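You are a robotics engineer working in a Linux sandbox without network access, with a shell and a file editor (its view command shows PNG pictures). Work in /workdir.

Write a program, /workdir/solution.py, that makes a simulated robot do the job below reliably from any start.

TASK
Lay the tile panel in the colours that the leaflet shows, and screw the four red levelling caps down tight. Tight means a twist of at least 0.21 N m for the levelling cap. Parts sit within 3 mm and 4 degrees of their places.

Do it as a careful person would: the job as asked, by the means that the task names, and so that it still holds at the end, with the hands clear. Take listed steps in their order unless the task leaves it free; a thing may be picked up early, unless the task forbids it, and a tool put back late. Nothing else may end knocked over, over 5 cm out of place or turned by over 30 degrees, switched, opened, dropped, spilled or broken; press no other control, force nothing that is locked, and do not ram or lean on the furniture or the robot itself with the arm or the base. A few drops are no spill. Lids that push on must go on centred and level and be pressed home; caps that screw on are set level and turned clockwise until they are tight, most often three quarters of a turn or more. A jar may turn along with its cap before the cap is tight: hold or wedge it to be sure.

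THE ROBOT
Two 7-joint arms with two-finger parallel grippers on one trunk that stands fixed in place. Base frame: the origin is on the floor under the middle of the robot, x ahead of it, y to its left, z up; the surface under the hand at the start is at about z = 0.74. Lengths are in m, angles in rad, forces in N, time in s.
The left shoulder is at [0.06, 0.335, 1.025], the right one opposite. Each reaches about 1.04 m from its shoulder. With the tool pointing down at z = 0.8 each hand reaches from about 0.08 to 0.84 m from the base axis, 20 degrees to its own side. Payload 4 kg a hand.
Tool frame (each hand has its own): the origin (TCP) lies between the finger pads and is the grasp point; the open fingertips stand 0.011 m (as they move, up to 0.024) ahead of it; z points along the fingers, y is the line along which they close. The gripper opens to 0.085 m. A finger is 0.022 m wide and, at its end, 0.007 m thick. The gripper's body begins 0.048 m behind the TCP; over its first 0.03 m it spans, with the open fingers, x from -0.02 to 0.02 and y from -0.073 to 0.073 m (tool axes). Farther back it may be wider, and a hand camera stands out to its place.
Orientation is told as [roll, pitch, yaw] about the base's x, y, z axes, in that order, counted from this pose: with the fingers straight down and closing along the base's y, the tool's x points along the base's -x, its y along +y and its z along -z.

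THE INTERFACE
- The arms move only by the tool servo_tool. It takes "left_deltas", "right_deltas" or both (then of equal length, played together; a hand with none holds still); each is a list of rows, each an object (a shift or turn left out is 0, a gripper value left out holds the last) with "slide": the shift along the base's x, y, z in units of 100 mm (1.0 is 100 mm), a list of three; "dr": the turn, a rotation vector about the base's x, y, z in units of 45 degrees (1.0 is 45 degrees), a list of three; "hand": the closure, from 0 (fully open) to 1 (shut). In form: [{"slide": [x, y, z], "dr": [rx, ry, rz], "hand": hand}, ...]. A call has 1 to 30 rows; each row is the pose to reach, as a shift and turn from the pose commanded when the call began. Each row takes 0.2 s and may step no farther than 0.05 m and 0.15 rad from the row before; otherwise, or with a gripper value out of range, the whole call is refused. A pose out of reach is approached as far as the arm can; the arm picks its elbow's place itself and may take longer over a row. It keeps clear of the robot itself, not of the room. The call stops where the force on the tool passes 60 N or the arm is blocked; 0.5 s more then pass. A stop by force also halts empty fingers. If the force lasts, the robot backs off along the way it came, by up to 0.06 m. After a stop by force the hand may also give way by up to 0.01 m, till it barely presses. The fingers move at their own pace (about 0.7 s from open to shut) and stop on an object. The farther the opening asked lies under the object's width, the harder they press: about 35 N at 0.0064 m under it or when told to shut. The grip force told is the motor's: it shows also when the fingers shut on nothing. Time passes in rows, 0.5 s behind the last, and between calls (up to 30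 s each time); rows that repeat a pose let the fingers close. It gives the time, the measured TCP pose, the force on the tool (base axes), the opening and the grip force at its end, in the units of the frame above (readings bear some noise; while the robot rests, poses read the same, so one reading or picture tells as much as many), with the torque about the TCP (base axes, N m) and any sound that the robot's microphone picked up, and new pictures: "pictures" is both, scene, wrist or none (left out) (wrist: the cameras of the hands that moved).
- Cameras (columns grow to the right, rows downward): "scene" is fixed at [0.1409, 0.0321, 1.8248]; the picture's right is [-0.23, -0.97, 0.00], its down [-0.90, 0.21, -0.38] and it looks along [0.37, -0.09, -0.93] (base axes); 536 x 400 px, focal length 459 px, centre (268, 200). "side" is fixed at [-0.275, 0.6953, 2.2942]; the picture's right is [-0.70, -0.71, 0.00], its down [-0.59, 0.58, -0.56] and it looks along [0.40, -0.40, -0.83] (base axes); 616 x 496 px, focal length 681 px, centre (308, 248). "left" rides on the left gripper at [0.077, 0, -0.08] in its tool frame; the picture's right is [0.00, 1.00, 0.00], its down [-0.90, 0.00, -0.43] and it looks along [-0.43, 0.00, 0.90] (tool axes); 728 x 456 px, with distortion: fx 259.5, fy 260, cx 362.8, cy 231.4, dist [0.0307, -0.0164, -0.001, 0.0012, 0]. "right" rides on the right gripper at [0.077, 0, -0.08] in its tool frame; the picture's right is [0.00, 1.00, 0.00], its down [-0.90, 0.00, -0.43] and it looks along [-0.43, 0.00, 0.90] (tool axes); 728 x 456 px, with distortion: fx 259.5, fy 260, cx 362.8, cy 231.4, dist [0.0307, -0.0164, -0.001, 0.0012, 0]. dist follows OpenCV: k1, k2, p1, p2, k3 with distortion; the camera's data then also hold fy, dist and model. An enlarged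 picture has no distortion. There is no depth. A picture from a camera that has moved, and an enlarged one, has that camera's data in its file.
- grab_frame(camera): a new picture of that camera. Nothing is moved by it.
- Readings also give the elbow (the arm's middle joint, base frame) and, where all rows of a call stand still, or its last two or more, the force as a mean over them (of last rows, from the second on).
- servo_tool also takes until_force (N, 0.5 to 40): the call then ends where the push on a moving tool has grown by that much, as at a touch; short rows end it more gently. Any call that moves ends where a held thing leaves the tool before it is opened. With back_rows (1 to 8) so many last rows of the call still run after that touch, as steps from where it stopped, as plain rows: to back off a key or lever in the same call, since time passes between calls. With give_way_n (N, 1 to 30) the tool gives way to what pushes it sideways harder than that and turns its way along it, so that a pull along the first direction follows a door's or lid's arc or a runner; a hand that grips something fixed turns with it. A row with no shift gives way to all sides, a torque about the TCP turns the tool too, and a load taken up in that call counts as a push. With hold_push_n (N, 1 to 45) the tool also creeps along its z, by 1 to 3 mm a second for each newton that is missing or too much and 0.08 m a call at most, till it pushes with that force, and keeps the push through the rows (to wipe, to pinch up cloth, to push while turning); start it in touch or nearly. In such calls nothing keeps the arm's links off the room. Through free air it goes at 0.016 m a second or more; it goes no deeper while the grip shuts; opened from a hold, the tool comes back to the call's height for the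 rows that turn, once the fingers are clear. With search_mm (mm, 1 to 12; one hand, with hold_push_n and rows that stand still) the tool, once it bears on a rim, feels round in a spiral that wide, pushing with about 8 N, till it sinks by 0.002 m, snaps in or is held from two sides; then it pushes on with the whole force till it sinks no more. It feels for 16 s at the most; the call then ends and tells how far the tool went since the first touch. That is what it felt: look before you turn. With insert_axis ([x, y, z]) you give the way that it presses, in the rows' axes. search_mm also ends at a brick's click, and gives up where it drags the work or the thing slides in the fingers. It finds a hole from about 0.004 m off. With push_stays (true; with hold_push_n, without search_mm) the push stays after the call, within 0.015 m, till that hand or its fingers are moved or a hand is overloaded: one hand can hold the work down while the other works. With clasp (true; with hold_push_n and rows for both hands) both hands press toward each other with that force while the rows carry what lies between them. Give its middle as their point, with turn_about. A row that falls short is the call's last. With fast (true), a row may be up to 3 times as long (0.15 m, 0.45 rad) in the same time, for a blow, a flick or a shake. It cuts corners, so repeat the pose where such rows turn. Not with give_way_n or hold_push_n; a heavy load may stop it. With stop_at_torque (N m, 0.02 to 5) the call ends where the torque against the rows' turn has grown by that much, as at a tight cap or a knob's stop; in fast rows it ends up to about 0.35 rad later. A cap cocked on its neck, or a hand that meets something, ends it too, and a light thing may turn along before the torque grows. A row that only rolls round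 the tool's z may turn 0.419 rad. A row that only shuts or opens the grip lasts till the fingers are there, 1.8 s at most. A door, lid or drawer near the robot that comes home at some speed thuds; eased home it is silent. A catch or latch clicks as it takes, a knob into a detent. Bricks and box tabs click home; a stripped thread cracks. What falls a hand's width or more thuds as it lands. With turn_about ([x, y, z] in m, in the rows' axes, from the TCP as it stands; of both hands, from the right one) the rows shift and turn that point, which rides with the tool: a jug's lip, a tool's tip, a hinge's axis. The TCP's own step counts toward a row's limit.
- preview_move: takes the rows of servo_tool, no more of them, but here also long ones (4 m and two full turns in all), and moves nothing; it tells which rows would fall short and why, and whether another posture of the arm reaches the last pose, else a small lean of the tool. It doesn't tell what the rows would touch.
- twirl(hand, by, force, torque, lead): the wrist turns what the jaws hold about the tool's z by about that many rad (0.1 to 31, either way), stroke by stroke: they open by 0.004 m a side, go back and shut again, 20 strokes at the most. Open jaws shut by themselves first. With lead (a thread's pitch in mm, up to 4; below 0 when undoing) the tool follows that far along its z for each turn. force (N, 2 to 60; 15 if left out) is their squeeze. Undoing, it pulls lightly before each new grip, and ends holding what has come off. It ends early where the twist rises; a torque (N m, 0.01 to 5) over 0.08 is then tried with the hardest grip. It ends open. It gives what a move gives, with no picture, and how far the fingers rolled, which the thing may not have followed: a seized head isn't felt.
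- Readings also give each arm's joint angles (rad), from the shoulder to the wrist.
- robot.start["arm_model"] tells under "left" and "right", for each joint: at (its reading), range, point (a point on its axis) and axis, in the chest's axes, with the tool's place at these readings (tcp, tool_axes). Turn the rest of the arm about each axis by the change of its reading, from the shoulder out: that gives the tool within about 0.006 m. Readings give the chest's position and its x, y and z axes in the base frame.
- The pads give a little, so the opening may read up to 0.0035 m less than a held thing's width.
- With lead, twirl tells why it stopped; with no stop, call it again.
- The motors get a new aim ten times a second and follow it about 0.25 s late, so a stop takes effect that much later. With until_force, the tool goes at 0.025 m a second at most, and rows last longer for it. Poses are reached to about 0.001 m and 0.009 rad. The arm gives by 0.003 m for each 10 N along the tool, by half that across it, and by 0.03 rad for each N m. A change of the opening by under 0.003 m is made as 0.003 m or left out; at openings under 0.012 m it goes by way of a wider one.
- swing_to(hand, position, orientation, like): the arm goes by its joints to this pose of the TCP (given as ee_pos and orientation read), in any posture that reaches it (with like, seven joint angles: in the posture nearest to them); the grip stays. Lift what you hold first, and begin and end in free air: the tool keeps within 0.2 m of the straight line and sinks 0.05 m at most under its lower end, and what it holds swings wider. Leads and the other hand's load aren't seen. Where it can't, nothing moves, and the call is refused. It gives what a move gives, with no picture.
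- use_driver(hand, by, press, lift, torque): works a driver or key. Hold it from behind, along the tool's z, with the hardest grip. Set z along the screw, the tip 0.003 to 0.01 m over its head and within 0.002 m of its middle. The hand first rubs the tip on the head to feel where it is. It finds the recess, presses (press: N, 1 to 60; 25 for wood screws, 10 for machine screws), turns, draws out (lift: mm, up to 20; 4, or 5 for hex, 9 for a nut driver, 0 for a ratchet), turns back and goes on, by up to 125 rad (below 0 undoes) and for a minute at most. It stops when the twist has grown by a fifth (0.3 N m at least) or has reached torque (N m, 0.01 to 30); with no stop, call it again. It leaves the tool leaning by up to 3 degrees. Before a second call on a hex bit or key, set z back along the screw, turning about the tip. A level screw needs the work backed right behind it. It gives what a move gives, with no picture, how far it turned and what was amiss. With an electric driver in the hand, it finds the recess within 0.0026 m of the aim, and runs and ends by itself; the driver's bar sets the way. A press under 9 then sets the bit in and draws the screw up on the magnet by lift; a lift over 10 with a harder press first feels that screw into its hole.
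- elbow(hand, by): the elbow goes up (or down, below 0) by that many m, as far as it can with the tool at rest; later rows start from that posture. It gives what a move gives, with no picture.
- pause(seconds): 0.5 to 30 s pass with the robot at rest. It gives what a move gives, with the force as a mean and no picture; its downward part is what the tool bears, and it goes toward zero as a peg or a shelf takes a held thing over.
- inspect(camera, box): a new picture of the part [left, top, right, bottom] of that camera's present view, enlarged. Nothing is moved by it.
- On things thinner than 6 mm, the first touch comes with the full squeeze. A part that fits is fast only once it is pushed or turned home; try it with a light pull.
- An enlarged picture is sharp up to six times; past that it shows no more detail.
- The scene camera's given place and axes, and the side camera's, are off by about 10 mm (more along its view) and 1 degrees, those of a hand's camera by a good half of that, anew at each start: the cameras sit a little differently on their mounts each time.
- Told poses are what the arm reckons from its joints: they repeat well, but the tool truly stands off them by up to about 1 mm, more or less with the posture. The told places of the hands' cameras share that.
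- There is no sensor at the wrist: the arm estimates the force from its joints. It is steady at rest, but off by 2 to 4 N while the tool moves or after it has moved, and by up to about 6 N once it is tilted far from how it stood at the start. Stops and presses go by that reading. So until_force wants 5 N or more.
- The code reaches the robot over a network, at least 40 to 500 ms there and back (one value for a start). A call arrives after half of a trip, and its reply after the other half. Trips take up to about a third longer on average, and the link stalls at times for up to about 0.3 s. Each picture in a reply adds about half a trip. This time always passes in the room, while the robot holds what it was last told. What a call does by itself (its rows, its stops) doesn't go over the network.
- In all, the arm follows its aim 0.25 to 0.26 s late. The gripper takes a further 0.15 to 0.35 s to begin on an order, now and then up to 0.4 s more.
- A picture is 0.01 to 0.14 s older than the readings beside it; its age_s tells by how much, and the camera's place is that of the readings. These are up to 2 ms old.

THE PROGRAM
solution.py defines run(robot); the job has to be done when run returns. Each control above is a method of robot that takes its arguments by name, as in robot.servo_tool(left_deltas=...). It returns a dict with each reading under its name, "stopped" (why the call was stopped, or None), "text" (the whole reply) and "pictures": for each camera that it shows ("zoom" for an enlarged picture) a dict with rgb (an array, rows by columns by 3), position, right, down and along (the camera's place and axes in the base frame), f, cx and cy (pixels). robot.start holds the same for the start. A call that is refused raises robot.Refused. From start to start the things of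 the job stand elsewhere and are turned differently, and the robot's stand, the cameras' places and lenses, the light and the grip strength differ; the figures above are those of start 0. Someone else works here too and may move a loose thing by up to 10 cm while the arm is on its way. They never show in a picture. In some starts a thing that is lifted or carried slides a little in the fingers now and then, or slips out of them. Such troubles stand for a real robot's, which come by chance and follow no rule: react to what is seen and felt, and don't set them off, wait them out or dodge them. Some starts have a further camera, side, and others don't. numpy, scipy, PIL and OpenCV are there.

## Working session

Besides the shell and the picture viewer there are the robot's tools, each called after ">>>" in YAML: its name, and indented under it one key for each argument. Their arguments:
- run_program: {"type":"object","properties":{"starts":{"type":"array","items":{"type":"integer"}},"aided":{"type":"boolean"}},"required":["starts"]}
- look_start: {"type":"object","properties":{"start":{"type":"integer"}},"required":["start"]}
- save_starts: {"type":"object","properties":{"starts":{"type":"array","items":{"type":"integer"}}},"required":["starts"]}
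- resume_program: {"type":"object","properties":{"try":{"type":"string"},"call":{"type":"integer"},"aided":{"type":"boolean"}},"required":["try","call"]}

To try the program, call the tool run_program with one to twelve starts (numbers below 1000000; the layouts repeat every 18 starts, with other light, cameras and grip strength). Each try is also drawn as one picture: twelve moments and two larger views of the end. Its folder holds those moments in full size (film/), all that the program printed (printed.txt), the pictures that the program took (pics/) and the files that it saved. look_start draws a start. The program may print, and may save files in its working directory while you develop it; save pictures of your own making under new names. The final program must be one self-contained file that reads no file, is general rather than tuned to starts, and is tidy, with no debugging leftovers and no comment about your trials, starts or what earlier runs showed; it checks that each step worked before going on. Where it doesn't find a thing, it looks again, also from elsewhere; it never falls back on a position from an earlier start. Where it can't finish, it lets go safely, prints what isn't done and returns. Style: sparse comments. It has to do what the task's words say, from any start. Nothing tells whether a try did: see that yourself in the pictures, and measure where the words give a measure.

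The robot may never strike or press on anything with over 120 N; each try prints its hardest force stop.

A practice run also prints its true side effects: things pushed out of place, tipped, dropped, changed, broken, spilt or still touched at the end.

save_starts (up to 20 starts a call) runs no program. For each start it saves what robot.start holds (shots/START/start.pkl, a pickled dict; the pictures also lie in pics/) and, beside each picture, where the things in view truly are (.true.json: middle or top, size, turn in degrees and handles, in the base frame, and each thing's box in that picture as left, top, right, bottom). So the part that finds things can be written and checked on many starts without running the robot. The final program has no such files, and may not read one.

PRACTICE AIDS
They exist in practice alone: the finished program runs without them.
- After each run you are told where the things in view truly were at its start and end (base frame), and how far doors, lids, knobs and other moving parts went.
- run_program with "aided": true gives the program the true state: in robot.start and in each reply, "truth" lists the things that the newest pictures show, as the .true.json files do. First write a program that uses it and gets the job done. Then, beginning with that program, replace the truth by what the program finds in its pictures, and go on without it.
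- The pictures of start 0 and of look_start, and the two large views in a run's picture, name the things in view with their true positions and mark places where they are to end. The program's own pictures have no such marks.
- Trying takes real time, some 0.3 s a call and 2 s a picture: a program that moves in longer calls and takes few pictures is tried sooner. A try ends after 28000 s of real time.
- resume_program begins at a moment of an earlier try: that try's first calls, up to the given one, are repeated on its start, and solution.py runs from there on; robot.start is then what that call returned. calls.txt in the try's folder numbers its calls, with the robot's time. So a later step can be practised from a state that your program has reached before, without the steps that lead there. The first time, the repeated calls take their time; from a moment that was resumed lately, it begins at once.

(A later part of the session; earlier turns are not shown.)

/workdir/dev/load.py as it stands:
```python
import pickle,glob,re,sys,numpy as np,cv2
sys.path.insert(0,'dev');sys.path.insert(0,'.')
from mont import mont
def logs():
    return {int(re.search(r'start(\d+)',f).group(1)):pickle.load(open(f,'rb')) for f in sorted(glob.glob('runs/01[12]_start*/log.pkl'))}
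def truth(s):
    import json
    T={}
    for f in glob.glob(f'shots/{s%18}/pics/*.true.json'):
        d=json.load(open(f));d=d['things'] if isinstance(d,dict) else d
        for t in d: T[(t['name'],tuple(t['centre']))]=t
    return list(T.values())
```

```bash
cd /workdir; cat build.sh; wc -l src/*.py; cat src/a_model.py src/b_vision.py
```

```text
#!/bin/bash
cd /workdir
cat src/*.py > solution.py
[ "$1" = final ] || cat dev/dbg.py >> solution.py
python3 -c "import ast;ast.parse(open('solution.py').read())" && wc -l solution.py
  216 src/a_model.py
  229 src/b_vision.py
  105 src/c_find.py
   65 src/d_leaflet.py
  139 src/e_arm.py
  544 src/f_job.py
 1298 total
"""Lay the tile panel that the leaflet shows and screw its four levelling caps down tight."""
import itertools
from collections import namedtuple

import cv2
import numpy as np
from scipy.optimize import least_squares
from scipy.spatial.transform import Rotation

# Poses are 4 x 4 matrices. A part's origin is the middle of its top, x along its length.
# The board's origin is the middle of the plate's top, x along the batten, y away from it.
TABLE_Z = 0.74
SUPPLY_TOP = 0.009
PLATE_TOP = 0.021
PLATE_HALF = np.array([0.162, 0.108])
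BATTEN_Y, BATTEN_WIDTH, BATTEN_TOP = -0.099, 0.018, 0.005
STUD_TOP, SPACER_TOP = 0.026, 0.006
TOPPLED, LYING = 0.75, 1.71
PITCH, LOBE, FREE_TURNS, TORQUE = 0.0015, np.pi / 3, 3.5, 0.3
STUDS = [(0.0, -0.0325), (-0.0725, 0.0175), (0.0725, 0.0175), (0.0, 0.0675)]
SIZES = {'long': (0.14, 0.045, 0.012), 'half': (0.0675, 0.045, 0.012),
         'border': (0.14, 0.02, 0.012), 'cap': (0.033, 0.033, 0.025),
         'board': (0.33, 0.216, PLATE_TOP), 'stud': (0.005, 0.005, STUD_TOP)}
SEATS = [('long', -0.0725, -0.0575), ('long', 0.0725, -0.0575),
         ('half', -0.10875, -0.0075), ('long', 0.0, -0.0075), ('half', 0.10875, -0.0075),
         ('long', -0.0725, 0.0425), ('long', 0.0725, 0.0425),
         ('border', -0.0725, 0.08), ('border', 0.0725, 0.08)]
SPACERS = [(s * x, y, False) for s in (-1, 1) for x in (0.04, 0.092, 0.128)
           for y in (-0.0825, -0.0325, 0.0175, 0.0675, 0.0925)]
SPACERS += [(s * 0.145, y, True) for s in (-1, 1) for y in (-0.0575, -0.0075, 0.0425, 0.08)]
SPACERS += [(0.0, -0.0575, True), (0.0, 0.0425, True), (-0.0725, -0.0075, True), (0.0725, -0.0075, True)]
TILE_COLOURS = ('green', 'white', 'yellow', 'blue')

# The leaflet's inks as shares of the paper's red, green and blue.
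INKS = {'green': (0.56, 0.6, 0.42), 'white': (0.83, 0.81, 0.75), 'yellow': (0.75, 0.58, 0.29), 'blue': (0.29, 0.35, 0.45)}

# Mixes of red, green and blue that are higher on a thing than on what lies around it.
KEYS = {'green': (-0.7, 1.5, -0.4), 'white': (0.0, 0.1, 0.7), 'yellow': (0.7, 0.5, -0.5),
        'blue': (-0.8, 0.0, 1.0), 'red': (0.7, -0.7, 0.0), 'hole': (-0.8, 0.0, 0.0),
        'spacer': (0.25, 0.3, 0.25), 'plate': (-1.2, 0.0, 1.0)}

# The hand's frame is at the tool point, z up the wrist, x away from the camera.
FULL_OPENING = 0.085
WRIST = 0.31
REACH = 0.728
HAND_OUTLINE = [(-0.1, -0.045, 0.06), (-0.1, 0.045, 0.06), (0, -0.07, 0.04), (0, 0.07, 0.04), (0.05, 0, 0.08)]
LEAFLET_LEAN = 0.36
SQUEEZE = 0.0075
HOVER = 0.038
MOST_LEAN = 0.96

# The stretch of table between the arms where parts are handed over.
MAP_MIDDLE, MAP_HALF, MAP_STEP = (0.55, 0.0), (0.3, 0.35), 0.003

Solid = namedtuple('Solid', 'points key')


class Stuck(Exception):
    """The job cannot go on."""


class Dropped(Exception):
    """A part has left the fingers."""


def transform(rotation, position):
    pose = np.eye(4)
    pose[:3, :3], pose[:3, 3] = rotation, position
    return pose


def at(x=0.0, y=0.0, z=0.0, yaw=0.0):
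    return transform(Rotation.from_euler('z', yaw).as_matrix(), (x, y, z))


def nudge(step):
    return transform(Rotation.from_rotvec(step[3:]).as_matrix(), step[:3])


def pitched(angle):
    return nudge([0, 0, 0, 0, angle, 0])


def pitch_of(pose):
    return np.arctan2(pose[0, 2], pose[2, 2])


def step_of(pose):
    return np.r_[pose[:3, 3], Rotation.from_matrix(pose[:3, :3]).as_rotvec()]


def apply(pose, points):
    return np.asarray(points) @ pose[:3, :3].T + pose[:3, 3]


def wrap(angle, period=2 * np.pi):
    return (angle + period / 2) % period - period / 2


def yaw_of(pose):
    return np.arctan2(pose[1, 0] - pose[0, 1], pose[0, 0] + pose[1, 1])


def tilt_of(pose):
    return np.arccos(np.clip(pose[2, 2], -1, 1))


def heading_of(pose):
    """The direction in which a pose leans."""
    return np.arctan2(pose[1, 2], pose[0, 2])


def levelled(pose):
    return at(*pose[:3, 3], yaw_of(pose))


def apart(a, b):
    return np.linalg.norm(a[:2, 3] - b[:2, 3])


def box(xs, ys, zs):
    return np.array(list(itertools.product(xs, ys, zs)))


def bevelled(xs, ys, depth, bevel):
    inward = np.array([bevel, -bevel])
    return np.vstack([box(xs, ys, (-depth, -bevel)), box(xs + inward, ys + inward, (0,))])


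def drum(radius, heights, sides=24):
    turn = np.arange(sides) * 2 * np.pi / sides
    return np.array([(radius * np.cos(a), radius * np.sin(a), z) for a in turn for z in heights])


def moved(solids, pose):
    return [Solid(apply(pose, s.points), s.key) for s in solids]


class Part:
    def __init__(self, colour, shape, pose, share=0.0):
        self.colour, self.shape, self.pose, self.share = colour, shape, pose, share
        self.size = np.array(SIZES[shape])
        self.girth = 0.0245 if shape == 'cap' else self.size[1]

    def __str__(self):
        return 'levelling cap' if self.shape == 'cap' else f'{self.colour} {self.shape} tile'

    def like(self, other):
        return (self.colour, self.shape) == (other.colour, other.shape)

    def placed(self, pose, share=0.0):
        return Part(self.colour, self.shape, pose, share)

    def within(self, frame):
        return self.placed(frame @ self.pose, self.share)

    def top(self):
        """Points spread over the part's top."""
        return apply(self.pose, box(np.linspace(-0.35, 0.35, 5), (-0.25, 0.25), (0,)) * self.size)

    def overlaps(self, other):
        return max((self.clearance(other.top()) <= 0).mean(), (other.clearance(self.top()) <= 0).mean()) > 0.4

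    def cover(self):
        """A solid that hides the part and its rim."""
        xs, ys = np.outer(self.size[:2] / 2 + 0.002, (-1, 1))
        return Solid(apply(self.pose, box(xs, ys, (-self.size[2], 0.001))), None)

    def solids(self):
        if self.shape == 'cap':
            flange = np.vstack([drum(0.0165, (-0.025, -0.023)), drum(0.0115, (-0.017,))])
            hole = [Solid(drum(0.0022, (0,), 8), 'hole')] if tilt_of(self.pose) < TOPPLED else []
            return [Solid(flange, 'red'), Solid(drum(0.0121, (-0.017, 0)), 'red')] + hole
        return [Solid(bevelled(*np.outer(self.size[:2] / 2 - (0.0005, 0.0002), (-1, 1)), 0.001, 0.0006), self.colour)]

    def clearance(self, points):
        """How far the points lie from the part's footprint."""
        local = apply(np.linalg.inv(levelled(self.pose)), points)[..., :2]
        if self.shape == 'cap':
            return np.linalg.norm(local, axis=-1) - self.size[0] / 2
        return np.linalg.norm(np.maximum(abs(local) - self.size[:2] / 2, 0), axis=-1)


def board_solids(laid):
    """The board and the parts on it. A solid without a key only hides what is behind it."""
    x, y = np.outer(PLATE_HALF, (-1, 1))
    solids = [Solid(bevelled(x, (BATTEN_Y, y[1] + 0.0007), 0.009, 0.0012), 'plate'),
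              Solid(box(1.02 * x, (y[0], y[0] + BATTEN_WIDTH), (-0.009, BATTEN_TOP)), None)]
    for u, v, across in SPACERS:
        ends = (-0.006, 0.006) if across else (-0.007, 0.007)
        ridge = np.vstack([box(ends, (-0.002, 0.002), (0, 0.003)), box(ends, (-0.0003, 0.0003), (SPACER_TOP,))])
        bare = all(part.clearance([u, v, 0]) > 0.004 for part in laid)
        solids.append(Solid(apply(at(u, v, 0, across * np.pi / 2), ridge), 'spacer' if bare else None))
    for part in laid:
        if part.shape != 'cap':
            solids += moved(part.solids(), part.pose)
    solids += [Solid(drum(0.0025, (0, STUD_TOP), 6) + (u, v, 0), None) for u, v in STUDS]
    solids += [Solid(apply(part.pose, drum(0.018, (-0.025, 0.002), 12)), None) for part in laid if part.shape == 'cap']
    return solids


def fingertip(width):
    """How far the fingertips stand ahead of the tool point at this opening."""
    return np.interp(width, (0, 0.02, 0.03, 0.045, 0.065, 0.085), (0.0237, 0.024, 0.0235, 0.0218, 0.0177, 0.011))


def gripper_solids(width):
    tip = -fingertip(width)
    shapes = [box((-0.017, 0.02), (-0.05, 0.05), (0.047, 0.07))]
    for side in (-1, 1):
        shapes.append(box((-0.012, 0.012), side * (width / 2 + np.array([-0.001, 0.009])), (tip - 0.001, tip + 0.04)))
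        shapes.append(np.vstack([box((-0.015, 0.015), side * (width / 2 + np.array([0.004, 0.018])), (tip + 0.032,)),
                                 box((-0.016, 0.02), side * (width / 4 + np.array([0.005, 0.048])), (0.038, 0.06))]))
    return [Solid(points, None) for points in shapes]


def ramp(value, width):
    return np.clip(value / width + 0.5, 0, 1)


def colour_maps(rgb):
    """How much each pixel of a white-balanced picture looks like each material, 0 to 1."""
    log = np.log(rgb + 2)
    warm, cool = log[..., 0] - log[..., 1], log[..., 2] - log[..., 1]
    bright = rgb.mean(-1)
    lit = ramp(bright - 35, 20)
    wood = ramp(warm - 0.05, 0.04) * ramp(0.33 - warm, 0.1) * ramp(-0.04 - cool, 0.04) * ramp(cool + 0.33, 0.08) * lit
    level = np.median(bright[wood > 0.5]) if (wood > 0.5).sum() > 100 else 110
    grey = ramp(cool - warm + 0.11, 0.06) * ramp(0.2 + warm - cool, 0.1) * ramp(cool + 0.09, 0.05)
    pale = ramp(bright - min(1.35 * level, 190), 20)
    return {'green': ramp(0.02 - warm, 0.05) * ramp(-0.08 - cool, 0.05) * lit,
            'yellow': ramp(-0.31 - cool, 0.08) * ramp(warm - 0.02, 0.04) * ramp(0.36 - warm, 0.1) * ramp(bright - level, 20),
            'blue': ramp(cool - warm - 0.22, 0.14) * lit,
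            'red': ramp(warm - 0.42, 0.2) * ramp(cool + 0.45, 0.1) * ramp(rgb[..., 0] - 50, 30),
            'white': grey * pale, 'plate': grey * (1 - pale) * lit, 'wood': wood}


class View:
    """A hand camera's picture, undistorted and white-balanced, with the hand's pose at that moment."""

    def __init__(self, picture, arm):
        self.arm, self.hand, self.width = arm, arm.measured(), arm.width()
        if arm.mount is None:
            told = transform(np.array([picture[k] for k in ('right', 'down', 'along')]).T, picture['position'])
            arm.mount = np.linalg.inv(self.hand) @ told
        self.focal = np.array([picture['f'], picture.get('fy', picture['f'])])
        self.centre = np.array([picture['cx'], picture['cy']])
        self.raw = picture['rgb'].astype(np.float32)
        self.shape = self.raw.shape[:2]
        if picture.get('dist') is not None:
            lens = np.array([[self.focal[0], 0, self.centre[0]], [0, self.focal[1], self.centre[1]], [0, 0, 1]])
            maps = cv2.initUndistortRectifyMap(lens, np.array(picture['dist']), None, lens, self.shape[::-1], cv2.CV_32FC1)
            self.raw = cv2.remap(self.raw, *maps, cv2.INTER_CUBIC, borderMode=cv2.BORDER_REPLICATE).clip(0, 255)

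    @property
    def rgb(self):
        return self.raw / self.arm.cast

    @property
    def camera(self):
        return self.hand @ self.arm.mount

    def pixels(self, points):
        return points[..., :2] / np.maximum(points[..., 2:], 1e-3) * self.focal + self.centre

    def contour(self, points):
        """The corners of a convex solid's silhouette, in order. All points are in the camera's frame."""
        near = 0.015
        front, back = points[points[:, 2] > near], points[points[:, 2] <= near]
        if len(front) < 2:
            return front[:0]
        cuts = [a + (b - a) * (a[2] - near) / (a[2] - b[2]) for a in front for b in back]
        points = np.vstack([front] + cuts)
        return points[cv2.convexHull(self.pixels(points).astype(np.float32), returnPoints=False).ravel()]

    def paint(self, solids):
        """A map of which solid shows at each pixel, later ones on top, and each solid's contour."""
        labels = np.full(self.shape, -1, np.int32)
        solids = moved(solids + moved(gripper_solids(self.width), self.hand), np.linalg.inv(self.camera))
        contours = [self.contour(s.points) for s in solids]
        for index, contour in enumerate(contours):
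            if len(contour) > 2:
                cv2.fillConvexPoly(labels, np.round(self.pixels(contour) * 4).astype(np.int32), index, shift=2)
        return labels, contours

    def shows(self, points):
        """The share of the points that are in the picture and not behind the gripper."""
        where = self.pixels(apply(np.linalg.inv(self.camera), points)).astype(np.float32)
        return cv2.remap((self.paint([])[0] < 0).astype(np.uint8), where[None], None, cv2.INTER_NEAREST).mean()

    def takes_in(self, part):
        """Whether all of a part at this pose would be in sight, and near enough to be made out."""
        ends = apply(part.pose, box((-1, 1), (0,), (0,)) * (part.size[0] / 2 + 0.008))
        sights = self.camera[:3, 3] - ends
        return self.shows(ends) == 1 and np.all(np.linalg.norm(sights, axis=1) < 1.75 * sights[:, 2])

    def overhead(self, frame, half, step, hiding=()):
        """The picture laid onto the frame's xy plane (columns along x), and a map of what was in sight."""
        xs, ys = (np.arange(-round(h / step), round(h / step) + 1) * step for h in half)
        grid = np.stack(np.broadcast_arrays(xs, ys[:, None], 0.0), -1)
        points = apply(np.linalg.inv(self.camera) @ frame, grid)
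        where = self.pixels(points).astype(np.float32)
        free = (self.paint(list(hiding))[0] < 0).astype(np.uint8)
        seen = (cv2.remap(free, where, None, cv2.INTER_NEAREST) > 0) & (points[..., 2] > 0.02)
        camera = apply(np.linalg.inv(frame), self.camera[:3, 3])
        seen &= np.linalg.norm(grid - camera, axis=-1) < 2.1 * abs(camera[2])
        return cv2.remap(cv2.GaussianBlur(self.rgb, (0, 0), 0.6), where, None, cv2.INTER_LINEAR) * seen[..., None], seen

    def edges(self, solids, pose, spread, hiding):
        """Match the solids' silhouettes with edges in the picture.

        Returns points on the solids, the planes through the camera in which their edges were seen,
        weights, and how many points should have been in sight.
        """
        labels, contours = self.paint(moved(solids, pose) + list(hiding))
        rows = []
        for index, (solid, contour) in enumerate(zip(solids, contours)):
            if solid.key is None or len(contour) < 3:
                continue
            for a, b in zip(contour, np.roll(contour, -1, 0)):
                run = np.diff(self.pixels(np.array([a, b])), axis=0)[0]
                if np.hypot(*run) > 2:
                    count = int(np.clip(np.linalg.norm(b - a) / 0.003, 1, 80))
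                    rows += [(*(a + (b - a) * (k + 0.5) / count), *run / np.hypot(*run), index, count) for k in range(count)]
        rows = np.array(rows).reshape(-1, 7)
        where = self.pixels(rows[:, :3])
        inside = np.all((where > 8) & (where < np.array(self.shape[::-1]) - 9), axis=1)
        rows, where = rows[inside], where[inside]
        outward, owner = rows[:, [4, 3]] * (1, -1), rows[:, 5].astype(int)
        keys = np.array([s.key or '' for s in solids] + [''] * (len(contours) - len(solids) + 1))
        clear = np.ones(len(rows), bool)
        for offset in (-1.5, 2, 4):
            other = labels[tuple(np.round(where + offset * outward).astype(int).T[::-1])]
            clear &= (other <= owner) & ((offset < 0) | (keys[other] != 'red') | (keys[owner] != 'red'))
        rows, where, outward, owner = rows[clear], where[clear], outward[clear], owner[clear]
        if not len(rows):
            return np.zeros((0, 3)), np.zeros((0, 3)), np.zeros(0), 0

        window = np.maximum(spread * self.focal[0] / rows[:, 2], 0.8)
        offsets = np.arange(-2 * int(2.5 * window.max() + 4), 2 * int(2.5 * window.max() + 4) + 1) / 2
        line = where[:, None] + outward[:, None] * offsets[:, None]
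        rgb = self.rgb
        profile = sum(cv2.remap(rgb, (line + k * rows[:, None, 3:5]).astype(np.float32), None, cv2.INTER_LINEAR,
                                borderMode=cv2.BORDER_REPLICATE) for k in (-0.8, 0, 0.8)) / 3
        signal = np.einsum('ijk,ik->ij', profile, np.array([KEYS[k] for k in keys[owner]]))
        fall = -2 * np.gradient(cv2.GaussianBlur(signal, (9, 1), 1.3), axis=1)
        peaks = (fall > np.roll(fall, 1, 1)) & (fall >= np.roll(fall, -1, 1))
        best = np.argmax((fall * peaks * np.exp(-0.5 * (offsets / window[:, None]) ** 2))[:, 1:-1], axis=1) + 1
        before, peak, after = (fall[np.arange(len(best)), best + k] for k in (-1, 0, 1))
        shift = offsets[best] + 0.25 * (before - after) / np.minimum(before - 2 * peak + after, -1e-6)
        found = (peak > 3) & (abs(shift) < 2.5 * window)

        rays = np.c_[(where + outward * shift[:, None] - self.centre) / self.focal, np.ones(len(rows))]
        planes = np.cross(rays, np.c_[rows[:, 3:5], np.zeros(len(rows))])
        planes /= np.linalg.norm(planes, axis=1)[:, None]
        weights = np.minimum(peak / 10, 1) / np.sqrt(rows[:, 6]) * np.minimum(0.15 / rows[:, 2], 1) ** 2
        points = apply(np.linalg.inv(pose) @ self.camera, rows[:, :3])
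        return points[found], planes[found], weights[found], len(rows)

    def fit(self, solids, guess, slack, spread=0.002, hiding=()):
        """Refine a pose, given its slack (x, y, z, roll, pitch, yaw). Returns it with the share of edges that agree."""
        step, stiffness = np.zeros(6), np.diag((0.0005 / np.array(slack)) ** 2)
        into_camera = np.linalg.inv(self.camera) @ guess
        for spread in np.geomspace(spread, 0.0005, 5):
            points, planes, weights, expected = self.edges(solids, guess @ nudge(step), spread, hiding)
            if len(points) < 8:
                return guess, 0.0
            for _ in range(4):
                pose = into_camera @ nudge(step)
                miss = np.sum(apply(pose, points) * planes, axis=1)
                normals = planes @ pose[:3, :3]
                slope = np.c_[normals, np.cross(points, normals)]
                weighted = slope.T * weights / (1 + (miss / spread) ** 2)
                change = np.linalg.solve(weighted @ slope + stiffness, -weighted @ miss - stiffness @ step)
                step = step_of(nudge(step) @ nudge(change))
        placed = apply(into_camera @ nudge(step), points)
        miss = np.sum(placed * planes, axis=1) / np.maximum(0.0008, 1.1 * placed[:, 2] / self.focal[0])
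        return guess @ nudge(step), np.exp(-miss ** 2).sum() / expected


def best_match(picture, pattern, yaws):
    """Where and at which yaw a pattern correlates best: score, offset from the middle in pixels, yaw."""
    size = int(np.hypot(*pattern.shape[:2])) | 1
    middle = (np.array(pattern.shape[1::-1]) - 1) / 2
    best = (-np.inf, None, None)
    for yaw in yaws:
        turn = cv2.getRotationMatrix2D(tuple(middle), -np.degrees(yaw), 1)
        turn[:, 2] += size // 2 - middle
        scores = cv2.matchTemplate(picture, cv2.warpAffine(pattern, turn, (size, size)), cv2.TM_CCORR)
        _, score, _, corner = cv2.minMaxLoc(scores)
        if score > best[0]:
            best = (score, corner - (np.array(scores.shape[::-1]) - 1) / 2, yaw)
    return best


def board_pattern(laid, step):
    """The board from above in three layers: plate, spacers, laid tiles."""
    half = PLATE_HALF + 0.015
    xs, ys = (np.arange(-round(h / step), round(h / step) + 1) * step for h in half)
    grid = np.stack(np.broadcast_arrays(xs, ys[:, None], 0.0), -1)
    plate = (abs(xs) < PLATE_HALF[0]) & ((ys > BATTEN_Y + BATTEN_WIDTH / 2) & (ys < PLATE_HALF[1]))[:, None]
    tiles = sum((part.clearance(grid) <= 0 for part in laid), np.zeros(plate.shape)) > 0
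    spacers = np.zeros(plate.shape)
    for u, v, across in SPACERS:
        reach = (0.0025, 0.006) if across else (0.007, 0.0025)
        spacers += np.exp(-((grid[..., 0] - u) / reach[0]) ** 2 - ((grid[..., 1] - v) / reach[1]) ** 2)
    layers = [np.where(plate & ~tiles, 1.0, -1.0), 40 * spacers * ~tiles, 2.0 * tiles]
    return (np.dstack(layers) / plate.size).astype(np.float32)


def find_board(view, around, radius, laid, hiding=()):
    """The board's rough pose within the radius around a pose at the plate's height."""
    pose = at(*around[:3, 3])
    for step, reach, yaws in ((0.003, radius, np.arange(0, 360, 3)), (0.0012, 0.01, np.arange(-3, 3.1, 0.5))):
        half = np.linalg.norm(PLATE_HALF + 0.02) + reach
        rgb, seen = view.overhead(pose @ at(z=0.003), (half, half), step, hiding)
        maps = colour_maps(rgb)
        grey = rgb.min(-1)
        ground = cv2.morphologyEx(grey, cv2.MORPH_OPEN, np.ones((int(0.012 / step) | 1,) * 2, np.uint8))
        specks = np.clip((grey - ground) / (ground + 20) * 2, 0, 1) * (ground > 25)
        tiles = np.clip(sum(maps[colour] for colour in TILE_COLOURS), 0, 1)
        layers = np.dstack([2 * maps['plate'] - 1, specks, 2 * tiles - 1]) * seen[..., None]
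        _, offset, yaw = best_match(layers.astype(np.float32), board_pattern(laid, step), np.radians(yaws))
        pose = pose @ at(*offset * step, 0, yaw)
    return pose


def calibrate(views, poses):
    """The camera's true place on the hand and the board's pose, from several views of the board."""
    solids = board_solids([])
    matches = [view.edges(solids, pose, 0.0005, ()) for view, pose in zip(views, poses)]
    start = levelled(poses[0])

    def unpack(x):
        return views[0].arm.mount @ nudge(x[:6]), start @ at(*x[6:])

    def misses(x):
        mount, board = unpack(x)
        found = [np.sum(apply(np.linalg.inv(view.hand @ mount) @ board, points) * planes, axis=1) * np.sqrt(weights)
                 for view, (points, planes, weights, _) in zip(views, matches)]
        return np.concatenate(found)

    return unpack(least_squares(misses, np.zeros(10), loss='soft_l1', f_scale=0.0002, x_scale=0.01).x)
```

```bash
cd /workdir; cat src/c_find.py src/d_leaflet.py
```

```text
def likeliest(fits):
    return max(fits, key=lambda fit: fit.share)


def along_sight(view, pose, z):
    """The pose slid along the camera's line of sight to the given height."""
    camera = view.camera[:3, 3]
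    return transform(pose[:3, :3], camera + (pose[:3, 3] - camera) * (z - camera[2]) / (pose[2, 3] - camera[2]))


def fit_part(view, part, levels):
    """Fit a part near its rough pose: at rest on one of the levels if that explains the picture, else tilted."""
    is_cap = part.shape == 'cap'
    spin, drop = (1e-4, part.size[2] / 2) if is_cap else (0.1, 0.0)

    def fitted(middle, slack, spreads, penalty):
        start = part.placed(middle @ at(z=drop))
        pose, solids = start.pose, start.solids()
        for spread in spreads:
            pose, share = view.fit(solids, pose, slack, spread)
        return part.placed(pose, share - penalty)

    guesses = [along_sight(view, part.pose @ at(z=-drop), level + part.size[2] - drop) for level in levels]
    best = likeliest(fitted(guess, (0.01, 0.01, 1e-4, 5e-4, 5e-4, spin), [0.004], 0) for guess in guesses)
    if best.share > (0.72 if is_cap else 0.85):
        return best
    starts = [best.pose @ at(z=-drop)]
    if is_cap:
        starts += [starts[0] @ at(yaw=k * np.pi / 3) @ pitched(0.5) for k in range(6)]
        starts += [guesses[0] @ at(yaw=k * np.pi / 4) @ pitched(LYING) for k in range(8)]
    best = likeliest([best] + [fitted(start, (0.01, 0.01, 0.005, 0.2, 0.2, spin), [0.004, 0.0015], 0.12) for start in starts])
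    if is_cap and tilt_of(best.pose) > TOPPLED:
        middle = at(*apply(best.pose, (0, 0, -drop)), heading_of(best.pose)) @ pitched(LYING)
        slack = (2e-4, 0.01, 0.01, 0.2, 0.01, spin)
        best = likeliest([best] + [fitted(along_sight(view, middle, level + 0.014), slack, [0.003], 0) for level in levels])
        best.pose = at(*best.pose[:3, 3], heading_of(best.pose)) @ pitched(tilt_of(best.pose))
    return best


def fit_held(view, part):
    """Fit a part between the fingers, in the hand's frame. It may have slid along the pads or swung about them."""
    solids, is_cap = part.solids(), part.shape == 'cap'
    if not is_cap:
        solids.insert(0, Solid(bevelled(*np.outer(part.size[:2] / 2, (-1, 1)), 0.006, 0.0012), part.colour))
    start = view.hand @ part.pose
    fits = [view.fit(solids, start @ at(x), (0.01, 0.001, 1e-4, 1e-4, 5e-4, 0.002), 0.0015) for x in (0, -0.003, 0.003, -0.006, 0.006)]
    if max(share for _, share in fits) < 0.65:
        for x, z, pitch in itertools.product((0, -0.012, 0.012), (0, -0.004), (0, -0.15, 0.15)):
            pose = start @ nudge([x, 0, z, 0, pitch, 0])
            for spread in (0.004, 0.0015):
                pose, share = view.fit(solids, pose, (0.01, 0.0005, 0.003, 1e-4, 0.1, 0.002), spread)
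            fits.append((pose, share - 0.2))
    pose, share = max(fits, key=lambda fit: fit[1])
    return part.placed(np.linalg.inv(view.hand) @ pose, share)


def match_part(part, layer, step):
    """A part's rough pose in an overhead colour layer that is centred on part.pose, or None."""
    half = part.size[:2] / 2
    xs, ys = (np.arange(-round(h / step), round(h / step) + 1) * step for h in half + 0.008)
    if part.shape == 'cap':
        bump = np.exp(-(xs ** 2 + ys[:, None] ** 2) / 0.013 ** 2)
        score, offset, _ = best_match(layer, (bump / bump.sum()).astype(np.float32), [0])
        return part.placed(part.pose @ at(*offset * step, half[0] * 0.7)) if score > 0.3 else None
    outside = np.maximum(abs(xs) - half[0], abs(ys[:, None]) - half[1])
    inner, ring = outside < 0, outside > 0.001
    pattern = (inner / inner.sum() - ring / ring.sum()).astype(np.float32)
    score, offset, yaw = best_match(layer, pattern, np.radians(np.arange(0, 180, 3)))
    return part.placed(part.pose @ at(*offset * step, 0, yaw)) if score > 1.1 else None


def find_parts(view, levels, laid):
    """The tiles and caps that lie about in a picture on one of the levels, apart from those that are laid."""
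    height = view.camera[2, 3] - levels[0]
    step, half = height / 220, min(0.45, 1.6 * height)
    frame = at(*view.camera[:2, 3], np.mean(levels) + 0.014, yaw_of(view.hand))
    rgb, in_sight = view.overhead(frame, (half, half), step)
    maps, margin, parts = colour_maps(rgb), int(0.1 / step), []
    for colour in TILE_COLOURS + ('red',):
        known = [part.cover() for part in laid if part.colour == colour]
        seen = view.overhead(frame, (half, half), step, known)[1] if known else in_sight
        mask = ((maps[colour] > 0.5) & seen).astype(np.uint8)
        mask = cv2.morphologyEx(mask, cv2.MORPH_OPEN, np.ones((int(0.009 / step) | 1,) * 2))
        count, labels, stats, _ = cv2.connectedComponentsWithStats(mask)
        for index in range(1, count):
            left, top, wide, high, area = stats[index]
            if not 0.0005 < area * step ** 2 < 0.025:
                continue
            own = cv2.dilate((labels == index).astype(np.uint8), np.ones((5, 5))) > 0
            layer = np.pad((2 * maps[colour] * own - 1) * seen, margin).astype(np.float32)
            layer = layer[top:top + high + 2 * margin, left:left + wide + 2 * margin]
            middle = frame @ at(*(np.array([left + (wide - 1) / 2, top + (high - 1) / 2]) - (len(seen) - 1) / 2) * step)
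            xs, ys = ((np.arange(n) - (n - 1) / 2) * step for n in layer.shape[::-1])
            grid = apply(middle, np.stack(np.broadcast_arrays(xs, ys[:, None], 0.0), -1))
            for shape in {'red': ['cap'], 'blue': ['border'], 'yellow': ['long']}.get(colour, ['long', 'half']):
                while (layer > 0).sum() * step ** 2 > 0.55 * SIZES[shape][0] * SIZES[shape][1]:
                    part = match_part(Part(colour, shape, middle), layer, step)
                    if part is None:
                        break
                    layer[part.clearance(grid) < 0.008] = -1
                    if view.takes_in(part):
                        parts.append(fit_part(view, part, levels))
    return [part for part in parts if part.share > 0.5]


def cap_dots(rgb):
    """The middles of the red dots in a picture that is balanced on the paper."""
    log = np.log(cv2.GaussianBlur(rgb, (0, 0), 1.0) + 0.02)
    red = (log[..., 0] - log[..., 1] > 0.5) & (log[..., 2] - log[..., 1] > -0.35)
    _, _, stats, middles = cv2.connectedComponentsWithStats(red.astype(np.uint8))
    return middles[(stats[:, 4] >= 6) & (stats[:, 4] < 600)]


def read_pattern(picture):
    """The seats' colours in the leaflet's view of the finished panel, or None. Its four caps give the scale."""
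    rgb = picture['rgb'].astype(np.float32)
    grey = rgb.min(-1)
    rgb /= np.median(rgb[grey > np.percentile(grey, 92)], axis=0)
    dots = cap_dots(rgb)[:40]
    spots = np.array([[(u + a * SIZES[shape][0], v + b * SIZES[shape][1], 1) for a in np.linspace(-0.35, 0.35, 6)
                       for b in (-0.2, 0, 0.2)] for shape, u, v in SEATS])
    inks = np.log(np.array([INKS[colour] for colour in TILE_COLOURS]) + 0.02)
    best, colours = 0.85, None
    for (near, far), (one, other) in itertools.permutations(itertools.combinations(dots, 2), 2):
        across, along = far - near, other - one
        if np.linalg.norm(near + far - one - other) > 0.15 * np.linalg.norm(across) or not 1 < np.hypot(*along) / np.hypot(*across) < 3:
            continue
        if along[0] * across[1] > along[1] * across[0]:
            one, other = other, one
        for corners in ([near, one, other, far], [far, other, one, near]):
            where = spots @ np.linalg.lstsq(np.c_[STUDS, np.ones(4)], np.array(corners), rcond=None)[0]
            seen = np.log(cv2.remap(rgb, where.astype(np.float32), None, cv2.INTER_LINEAR) + 0.02)
            off = seen[:, :, None] - inks
            off -= 0.6 * off.mean(-1, keepdims=True)
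            votes = (np.linalg.norm(off, axis=-1) < 0.2).mean(1)
            read = [TILE_COLOURS[k] for k in votes.argmax(1)]
            borders = all((colour == 'blue') == (shape == 'border') for colour, (shape, _, _) in zip(read, SEATS))
            if borders and votes.max(1).min() > 0.6 and votes.max(1).mean() > best:
                best, colours = votes.max(1).mean(), read
    return colours


def find_leaflet(view, board):
    """The outline of the table that the leaflet covers from this view, or None. Its near side is the leaflet's foot."""
    step, frame = 0.004, at(board[0, 3] + 0.25, board[1, 3], board[2, 3] - PLATE_TOP)
    rgb, seen = view.overhead(frame, (0.3, 0.5), step)
    white = (colour_maps(rgb)['white'] > 0.5).astype(np.uint8)
    contours, _ = cv2.findContours(cv2.morphologyEx(white, cv2.MORPH_OPEN, np.ones((2, 2))), cv2.RETR_EXTERNAL, cv2.CHAIN_APPROX_SIMPLE)
    sheet = max(contours, key=cv2.contourArea, default=None)
    if sheet is None or cv2.contourArea(sheet) * step ** 2 < 0.03:
        return None
    solid = cv2.morphologyEx(cv2.fillPoly(np.zeros_like(white), [sheet], 1), cv2.MORPH_OPEN, np.ones((15, 15)))
    outline = cv2.convexHull(cv2.findNonZero(solid))[:, 0]
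    return ((outline - (np.array(seen.shape[::-1]) - 1) / 2) * step + frame[:2, 3]).astype(np.float32)


def bare_table(views, frame, half, step):
    """A map of where the pictures show plain wood with no edge across it."""
    plain, rough = False, False
    for view in views:
        rgb, seen = view.overhead(frame, half, step)
        rgb = cv2.medianBlur(rgb.clip(0, 255).astype(np.uint8), 7).astype(np.float32)
        log = np.log(rgb + 5)
        contrast = cv2.morphologyEx(np.dstack([log.mean(-1), 3 * (log[..., 0] - log[..., 1])]), cv2.MORPH_GRADIENT, np.ones((3, 3)))
        good = (colour_maps(rgb)['wood'] > 0.3) & (contrast.max(-1) < 0.1)
        seen = cv2.erode(seen.astype(np.uint8), np.ones((7, 7))) > 0
        plain, rough = plain | (seen & good), rough | (seen & ~good)
    return plain & ~rough
```

```bash
cd /workdir; cat src/e_arm.py; cat dev/dbg.py; cat dev/rl.py
```

```text
def raised(pose, by):
    return at(z=by) @ pose


def lean_of(pose):
    return Rotation.from_matrix((pose @ at(yaw=-yaw_of(pose)))[:3, :3]).as_rotvec()


def leaning(pose, lean):
    return transform(Rotation.from_rotvec(lean).as_matrix() @ pose[:3, :3], pose[:3, 3])


def steps(start, end, stride=0.04, turn=None):
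    """Poses from start to end that are no more than one row apart."""
    turn = wrap(yaw_of(end) - yaw_of(start)) if turn is None else turn
    shift, lean = (end - start)[:3, 3], lean_of(end) - lean_of(start)
    count = int(max(np.linalg.norm(shift) / stride, np.hypot(turn, np.linalg.norm(lean)) / 0.135)) + 1
    return [leaning(at(*start[:3, 3] + shift * k, yaw_of(start) + turn * k), lean_of(start) + lean * k)
            for k in np.arange(1, count + 1) / count]


class Arm:
    def __init__(self, robot, name):
        self.robot, self.name, self.side = robot, name, 1 if name == 'left' else -1
        self.reading = robot.start
        self.shoulder = robot.start['chest position'] + np.dot((0.06, 0.335 * self.side, 0), robot.start['chest axes'])
        self.aim, self.held, self.leaflet = self.measured(), None, None
        self.mount, self.cast = None, np.float32((1.04, 1, 0.93))

    def call(self, tool, **arguments):
        self.reading = getattr(self.robot, tool)(**arguments)
        return self.reading['stopped']

    def measured(self):
        rotation = Rotation.from_euler('xyz', self.reading[f'{self.name}_orientation'])
        return transform(rotation.as_matrix(), self.reading[f'{self.name}_ee_pos'])

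    def width(self):
        return self.reading[f'{self.name}_gripper_width']

    def roll(self):
        return self.reading[f'{self.name}_joint angles'][6]

    def bearing(self, pose):
        return np.arctan2(*(pose[:3, 3] - self.shoulder)[1::-1])

    def roll_at(self, pose):
        """About where the last joint will stand at a pose."""
        turn = yaw_of(pose) - yaw_of(self.aim) - self.bearing(pose) + self.bearing(self.aim)
        return wrap(self.roll() - self.side * turn)

    def rolled(self, position, roll):
        """The upright pose at which the last joint will stand at about this angle."""
        return at(*position, self.side * (self.roll_at(at(*position)) - roll))

    def stretch(self, pose):
        return np.linalg.norm(apply(pose, (0, 0, WRIST)) - self.shoulder)

    def room(self, pose):
        """How far the hand stays from the leaflet."""
        if self.leaflet is None:
            return 1.0
        points = apply(pose, HAND_OUTLINE)
        points[:, 0] -= LEAFLET_LEAN * (points[:, 2] - TABLE_Z)
        return min(-cv2.pointPolygonTest(self.leaflet, tuple(point[:2]), True) for point in points)

    def eased(self, pose):
        """The pose, leant toward the shoulder as far as it takes to reach it."""
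        bearing = self.bearing(pose)
        return leaning(pose, max(self.stretch(pose) - REACH, 0) / WRIST * np.array([np.sin(bearing), -np.cos(bearing), 0]))

    def follow(self, path, opening=None, **options):
        """Run through the poses. Returns why the hand stopped short, or None."""
        for first in range(0, len(path), 30):
            rows = [{'slide': ((pose - self.aim)[:3, 3] * 10).tolist(),
                     'dr': (Rotation.from_matrix(pose[:3, :3] @ self.aim[:3, :3].T).as_rotvec() * 4 / np.pi).tolist()}
                    for pose in path[first:first + 30]]
            if opening is not None:
                rows[0]['hand'] = float(np.clip(1 - opening / FULL_OPENING, 0, 1))
            stopped = self.call('servo_tool', **{f'{self.name}_deltas': rows}, **options)
            stopped = stopped or next((key for key in self.reading if 'out of reach' in key), None)
            self.aim = self.measured() if stopped else path[first + len(rows) - 1]
            if self.held and (self.width() < self.held.girth - 0.005 or 'left the' in (stopped or '')):
                raise Dropped(self)
            if stopped:
                return stopped
        return None

    def move(self, goal, opening=None):
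        """Go through free air, round the leaflet and within the last joint's range."""
        turn = self.bearing(goal) - self.bearing(self.aim) - self.side * (self.roll_at(goal) - self.roll())
        way = steps(self.aim, goal, turn=turn)
        margin = min(0.025, self.room(self.aim), self.room(goal))
        path = [self.aim]
        for pose in way:
            for _ in range(20):
                if self.room(pose) < margin - 0.001:
                    pose = at(x=-0.008) @ pose
            path += steps(path[-1], self.eased(pose), 0.048)
        stopped = self.follow(path[1:] + path[-1:], opening)
        off = step_of(np.linalg.inv(self.aim) @ self.measured())
        self.aim = self.aim @ nudge(off if np.linalg.norm(off[:3]) > 0.0025 else 0.25 * off)
        return stopped

    def look(self, goal=None, opening=None):
        if goal is not None:
            self.move(goal, opening)
        return View(self.robot.grab_frame(camera=self.name)['pictures'][self.name], self)

    def grip(self, opening):
        self.follow([self.aim], opening)

    def lift(self, z):
        if z > self.aim[2, 3]:
            self.move(raised(self.aim, z - self.aim[2, 3]))

    def lower(self, goal, early):
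        """Go down gently till the hand touches. A stop more than `early` above the goal is tried again."""
        for _ in range(3):
            start = self.aim
            if not self.follow(steps(start, goal, 0.0016), until_force=6):
                break
            self.aim = min(steps(start, goal, 0.0002), key=lambda pose: abs(pose[2, 3] - self.aim[2, 3]))
            if self.aim[2, 3] - goal[2, 3] < early or start[2, 3] - self.aim[2, 3] < 0.002:
                break
        return self.measured()[2, 3] - goal[2, 3]

    def spin(self, axis, angle, pitch, **options):
        """Turn about the upright through a point, rising by the pitch with each turn to the left."""
        centred = np.linalg.norm(self.aim[:2, 3] - axis[:2]) < 1e-4 and tilt_of(self.aim) < 1e-3
        turns = np.linspace(0, angle, int(abs(angle) / (0.4 if centred else 0.14)) + 2)[1:]
        return self.follow([at(*axis[:2], pitch * turn / (2 * np.pi), turn) @ at(*-axis[:2]) @ self.aim for turn in turns], **options)

    def park(self):
        spot = (0.38, 0.5 * self.side, 1.0)
        if np.linalg.norm(self.aim[:3, 3] - spot) > 0.01:
            self.move(self.rolled(spot, np.clip(self.roll(), -2, 2)))


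# ---- development wrapper
import pickle, time, traceback
np.set_printoptions(suppress=True, linewidth=200)
LOG, J = [], {}
def say(*a):
    line = '%6.1f ' % J['job'].clock + ' '.join(str(x) for x in a)
    J['f'].write(line + '\n'); J['f'].flush()
def p6(p): return '[%.4f %.4f %.4f y%.3f t%.3f]' % (*p[:3, 3], yaw_of(p), tilt_of(p))
def d6(a, b):
    d = np.linalg.inv(a) @ b
    return np.r_[d[:3, 3] * 1000, Rotation.from_matrix(d[:3, :3]).as_rotvec() * 1000].round(1)
def patch(cls, name):
    def deco(f):
        old = getattr(cls, name)
        setattr(cls, name, lambda self, *a, **k: f(old, self, *a, **k))
    return deco
@patch(Arm, 'call')
def _(old, self, tool, **k):
    r = old(self, tool, **k); J['job'].clock = self.reading['clock']; J['n'] += 1
    extra = {x: v for x, v in self.reading.items() if not x.startswith(('left_', 'right_', 'chest', 'left joints', 'right joints')) and x not in ('stopped', 'text', 'clock', 'pictures', 'truth')}
    extra = {x: v for x, v in extra.items() if not x.startswith('stopped')}
    if r or extra: say('   call', tool, self.name, 'touch' if 'changed by as much' in str(r) else r, str(extra)[:260] if extra else '', 'F', np.round(self.reading[self.name + '_force'], 0), 'w %.4f' % self.width())
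    return r
@patch(Arm, 'look')
def _(old, self, goal=None, opening=None):
    if goal is not None: self.move(goal, opening)
    r = self.robot.grab_frame(camera=self.name); pic = r['pictures'][self.name]; J['n'] += 1
    view = View(pic, self); job = J['job']; J['truth'] = r.get('truth')
    small = dict(pic); small['rgb'] = cv2.imencode('.png', pic['rgb'])[1]
    who = [f.name for f in traceback.extract_stack() if f.name not in ('_', '<lambda>')][-1]
    rec = dict(i=len(LOG), who=who, hand=self.name, pic=small, read={k: v for k, v in self.reading.items() if k.startswith(self.name)}, truth=r.get('truth'),
               mount=self.mount, cast=self.cast, board=job.board, table=job.table, leaflet=job.leaflet, call=J['n'],
               laid=[(p.colour, p.shape, p.pose) for p in job.laid], held=self.held and (self.held.colour, self.held.shape, self.held.pose))
    LOG.append(rec); pickle.dump(rec, J['v']); J['v'].flush()
    say(' view', rec['i'], who, self.name, p6(self.measured()), 'q7 %.2f' % self.roll(), 'res', (self.measured() - self.aim)[:3, 3].round(4) * 1000, 'call', J['n'])
    return view
@patch(Arm, 'lower')
def _(old, self, goal, early):
    r = old(self, goal, early); say('  lower ends %.1f mm above' % (r * 1000)); return r
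@patch(Job, 'spot_board')
def _(old, self, *a):
    r = old(self, *a); say('  spot_board', p6(r[0]), round(r[1], 2)); return r
@patch(Job, 'follow_board')
def _(old, self, view, hiding=()):
    b = self.board; r = old(self, view, hiding); say('  board', r, round(J['share'], 2), d6(b, self.board)); return r
@patch(View, 'fit')
def _(old, self, *a):
    r = old(self, *a); J['share'] = r[1]; return r
@patch(Job, 'calibrate')
def _(old, self, arm):
    m = arm.mount; r = old(self, arm); say('mount', arm.name, d6(m, arm.mount), arm.cast.round(2), p6(self.board)); return r
def brief(parts): return '; '.join('%s %s %.3f %.3f %.3f t%.0f q%.2f' % (p.colour[0], p.shape[0], *p.pose[:3, 3], np.degrees(tilt_of(p.pose)), p.share) for p in parts)
@patch(Job, 'take_stock')
def _(old, self, views):
    old(self, views); say('stock', len(self.loose), brief(self.loose))
@patch(Job, 'parts_in')
def _(old, self, view):
    r = old(self, view); say('  sees', brief(r)); return r
@patch(Job, 'pick')
def _(old, self, arm, part, hand, opening):
    say('pick', arm.name, part, p6(part.pose), 'grip', d6(hand, part.pose)[:3], 'open %.3f' % opening, 'stretch %.3f' % arm.stretch(hand))
    r = old(self, arm, part, hand, opening); say('  picked', r, 'w %.4f' % arm.width()); return r
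_fh, _fp = fit_held, fit_part
def fit_held(view, part):
    r = _fh(view, part); say('  held', d6(np.eye(4), part.pose), '->', d6(np.eye(4), r.pose), round(r.share, 2)); return r
def fit_part(view, part, levels):
    J['fp'] = _fp(view, part, levels); return J['fp']
@patch(Job, 'seated')
def _(old, self, view, goal):
    r = old(self, view, goal); say('  seated', goal, r, d6(self.board @ goal.pose, J['fp'].pose), round(J['fp'].share, 2)); return r
for _n in ('set_down', 'survey', 'refind_board', 'review', 'push_back', 'screw'):
    @patch(Job, _n)
    def _(old, self, *a, _n=_n):
        say(_n); r = old(self, *a)
        if _n == 'review': say(_n, '->', r)
        return r
@patch(Job, 'shortfall')
def _(old, self, spare):
    r = old(self, spare)
    if r.any(): say('shortfall', r.round(3))
    return r
@patch(Job, 'install')
def _(old, self, goal):
    say('==== install', goal, goal.pose[:2, 3], 'call', J['n'])
    return old(self, goal)
@patch(Dropped, '__init__')
def _(old, self, arm):
    old(self, arm); say('!!!! DROPPED', p6(arm.measured()), 'w %.4f' % arm.width()); J['drops'] = J.get('drops', 0) + 1
@patch(Job, '__init__')
def _(old, self, robot):
    old(self, robot); self.clock = 0; J['job'] = self
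_run = run
def run(robot):
    J.update(f=open('trace.txt', 'w'), v=open('views.pkl', 'wb'), n=0); t0 = time.time()
    try: _run(robot)
    except Exception: print(traceback.format_exc()[-1500:])
    print('clock %.0f real %.0f views %d drops %d' % (J['job'].clock, time.time() - t0, len(LOG), J.get('drops', 0)))
import sys;sys.path.insert(0,'dev')
from load import *
import time;from collections import Counter
exec(''.join(open(f).read() for f in sorted(glob.glob('src/*.py'))))
np.set_printoptions(suppress=True,linewidth=170)
def views(run):
    f=open(glob.glob(f'runs/{run}*/views.pkl')[0],'rb');out=[]
    while True:
        try: out.append(pickle.load(f))
        except Exception: return out
class FA(Arm):
    def __init__(s,r):
        s.name=r['hand'];s.side=1 if s.name=='left' else -1;s.reading=r['read'];s.mount=r['mount'];s.cast=r['cast'];s.shoulder=np.array([0.06,0.335*s.side,1.025]);s.aim=s.measured();s.leaflet=r['leaflet'];s.held=None
        s.lens=r.get('lens',LENS)
LENS=None
def mk(r):
    p=dict(r['pic']);p['rgb']=cv2.imdecode(p['rgb'],1);return View(p,FA(r))
def mkjob(r,v):
    j=Job.__new__(Job);j.board=r['board'];j.table=r['table'];j.leaflet=r['leaflet'];j.laid=[Part(*x) for x in r['laid']];j.loose=[];j.failed=[]
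    o=FA(r);o.side*=-1;o.shoulder=o.shoulder*(1,-1,1);j.arms=[v.arm,o];return j
def draw(v,solids,im=None,col=(0,255,255),z=1):
    im=cv2.resize(v.raw,None,fx=z,fy=z,interpolation=cv2.INTER_CUBIC).clip(0,255).astype('u1') if im is None else im
    for c in v.paint(solids)[1][:len(solids)]:
        if len(c)>2: cv2.polylines(im,[np.round(((v.pixels(c)+.5)*z-.5)*16).clip(-1e6,1e6).astype('i4')],True,col,1,cv2.LINE_AA,4)
    return im
def diff(a,b):
    d=np.linalg.inv(a)@b;return np.r_[d[:3,3]*1000,Rotation.from_matrix(d[:3,:3]).as_rotvec()*1000].round(1)
def tparts(r):
    out=[]
    for t in r['truth'] or []:
        n=t['name'].split();sh={'wall':'long','half':'half','border':'border','cap':'cap'}.get(n[1])
        if sh is None: continue
        p=Part('red' if sh=='cap' else n[0],sh,at(*t['centre'][:2],t['centre'][2]+SIZES[sh][2]/2,np.radians(t['yaw'])));p.tilt=t['tilt'];out.append(p)
    return out
def recal(V):
    """old logs: calibrate afresh with the rigid camera"""
    for h in('left','right'):
        I=[r['i'] for r in V if r['hand']==h and r['who']=='calibrate'];R=[V[i] for i in [I[0]-1]+I]
        R[0]['mount']=None;v0=mk(R[0]);vs=[v0]
        for r in R[1:]: v=mk(r);v.arm=v0.arm;vs.append(v)
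        v0.arm.cast=R[-1]['cast'];B=V[20]['board']
        P=[v.fit(board_solids([]),find_board(v,B,0.03,[]),(0.01,0.01,0.01,0.02,0.02,0.03),0.003)[0] for v in vs]
        m,B=calibrate(vs,P)
        for r in V:
            if r['hand']==h: r['mount']=m;r['cast']=v0.arm.cast;r['B']=B
    return V
```

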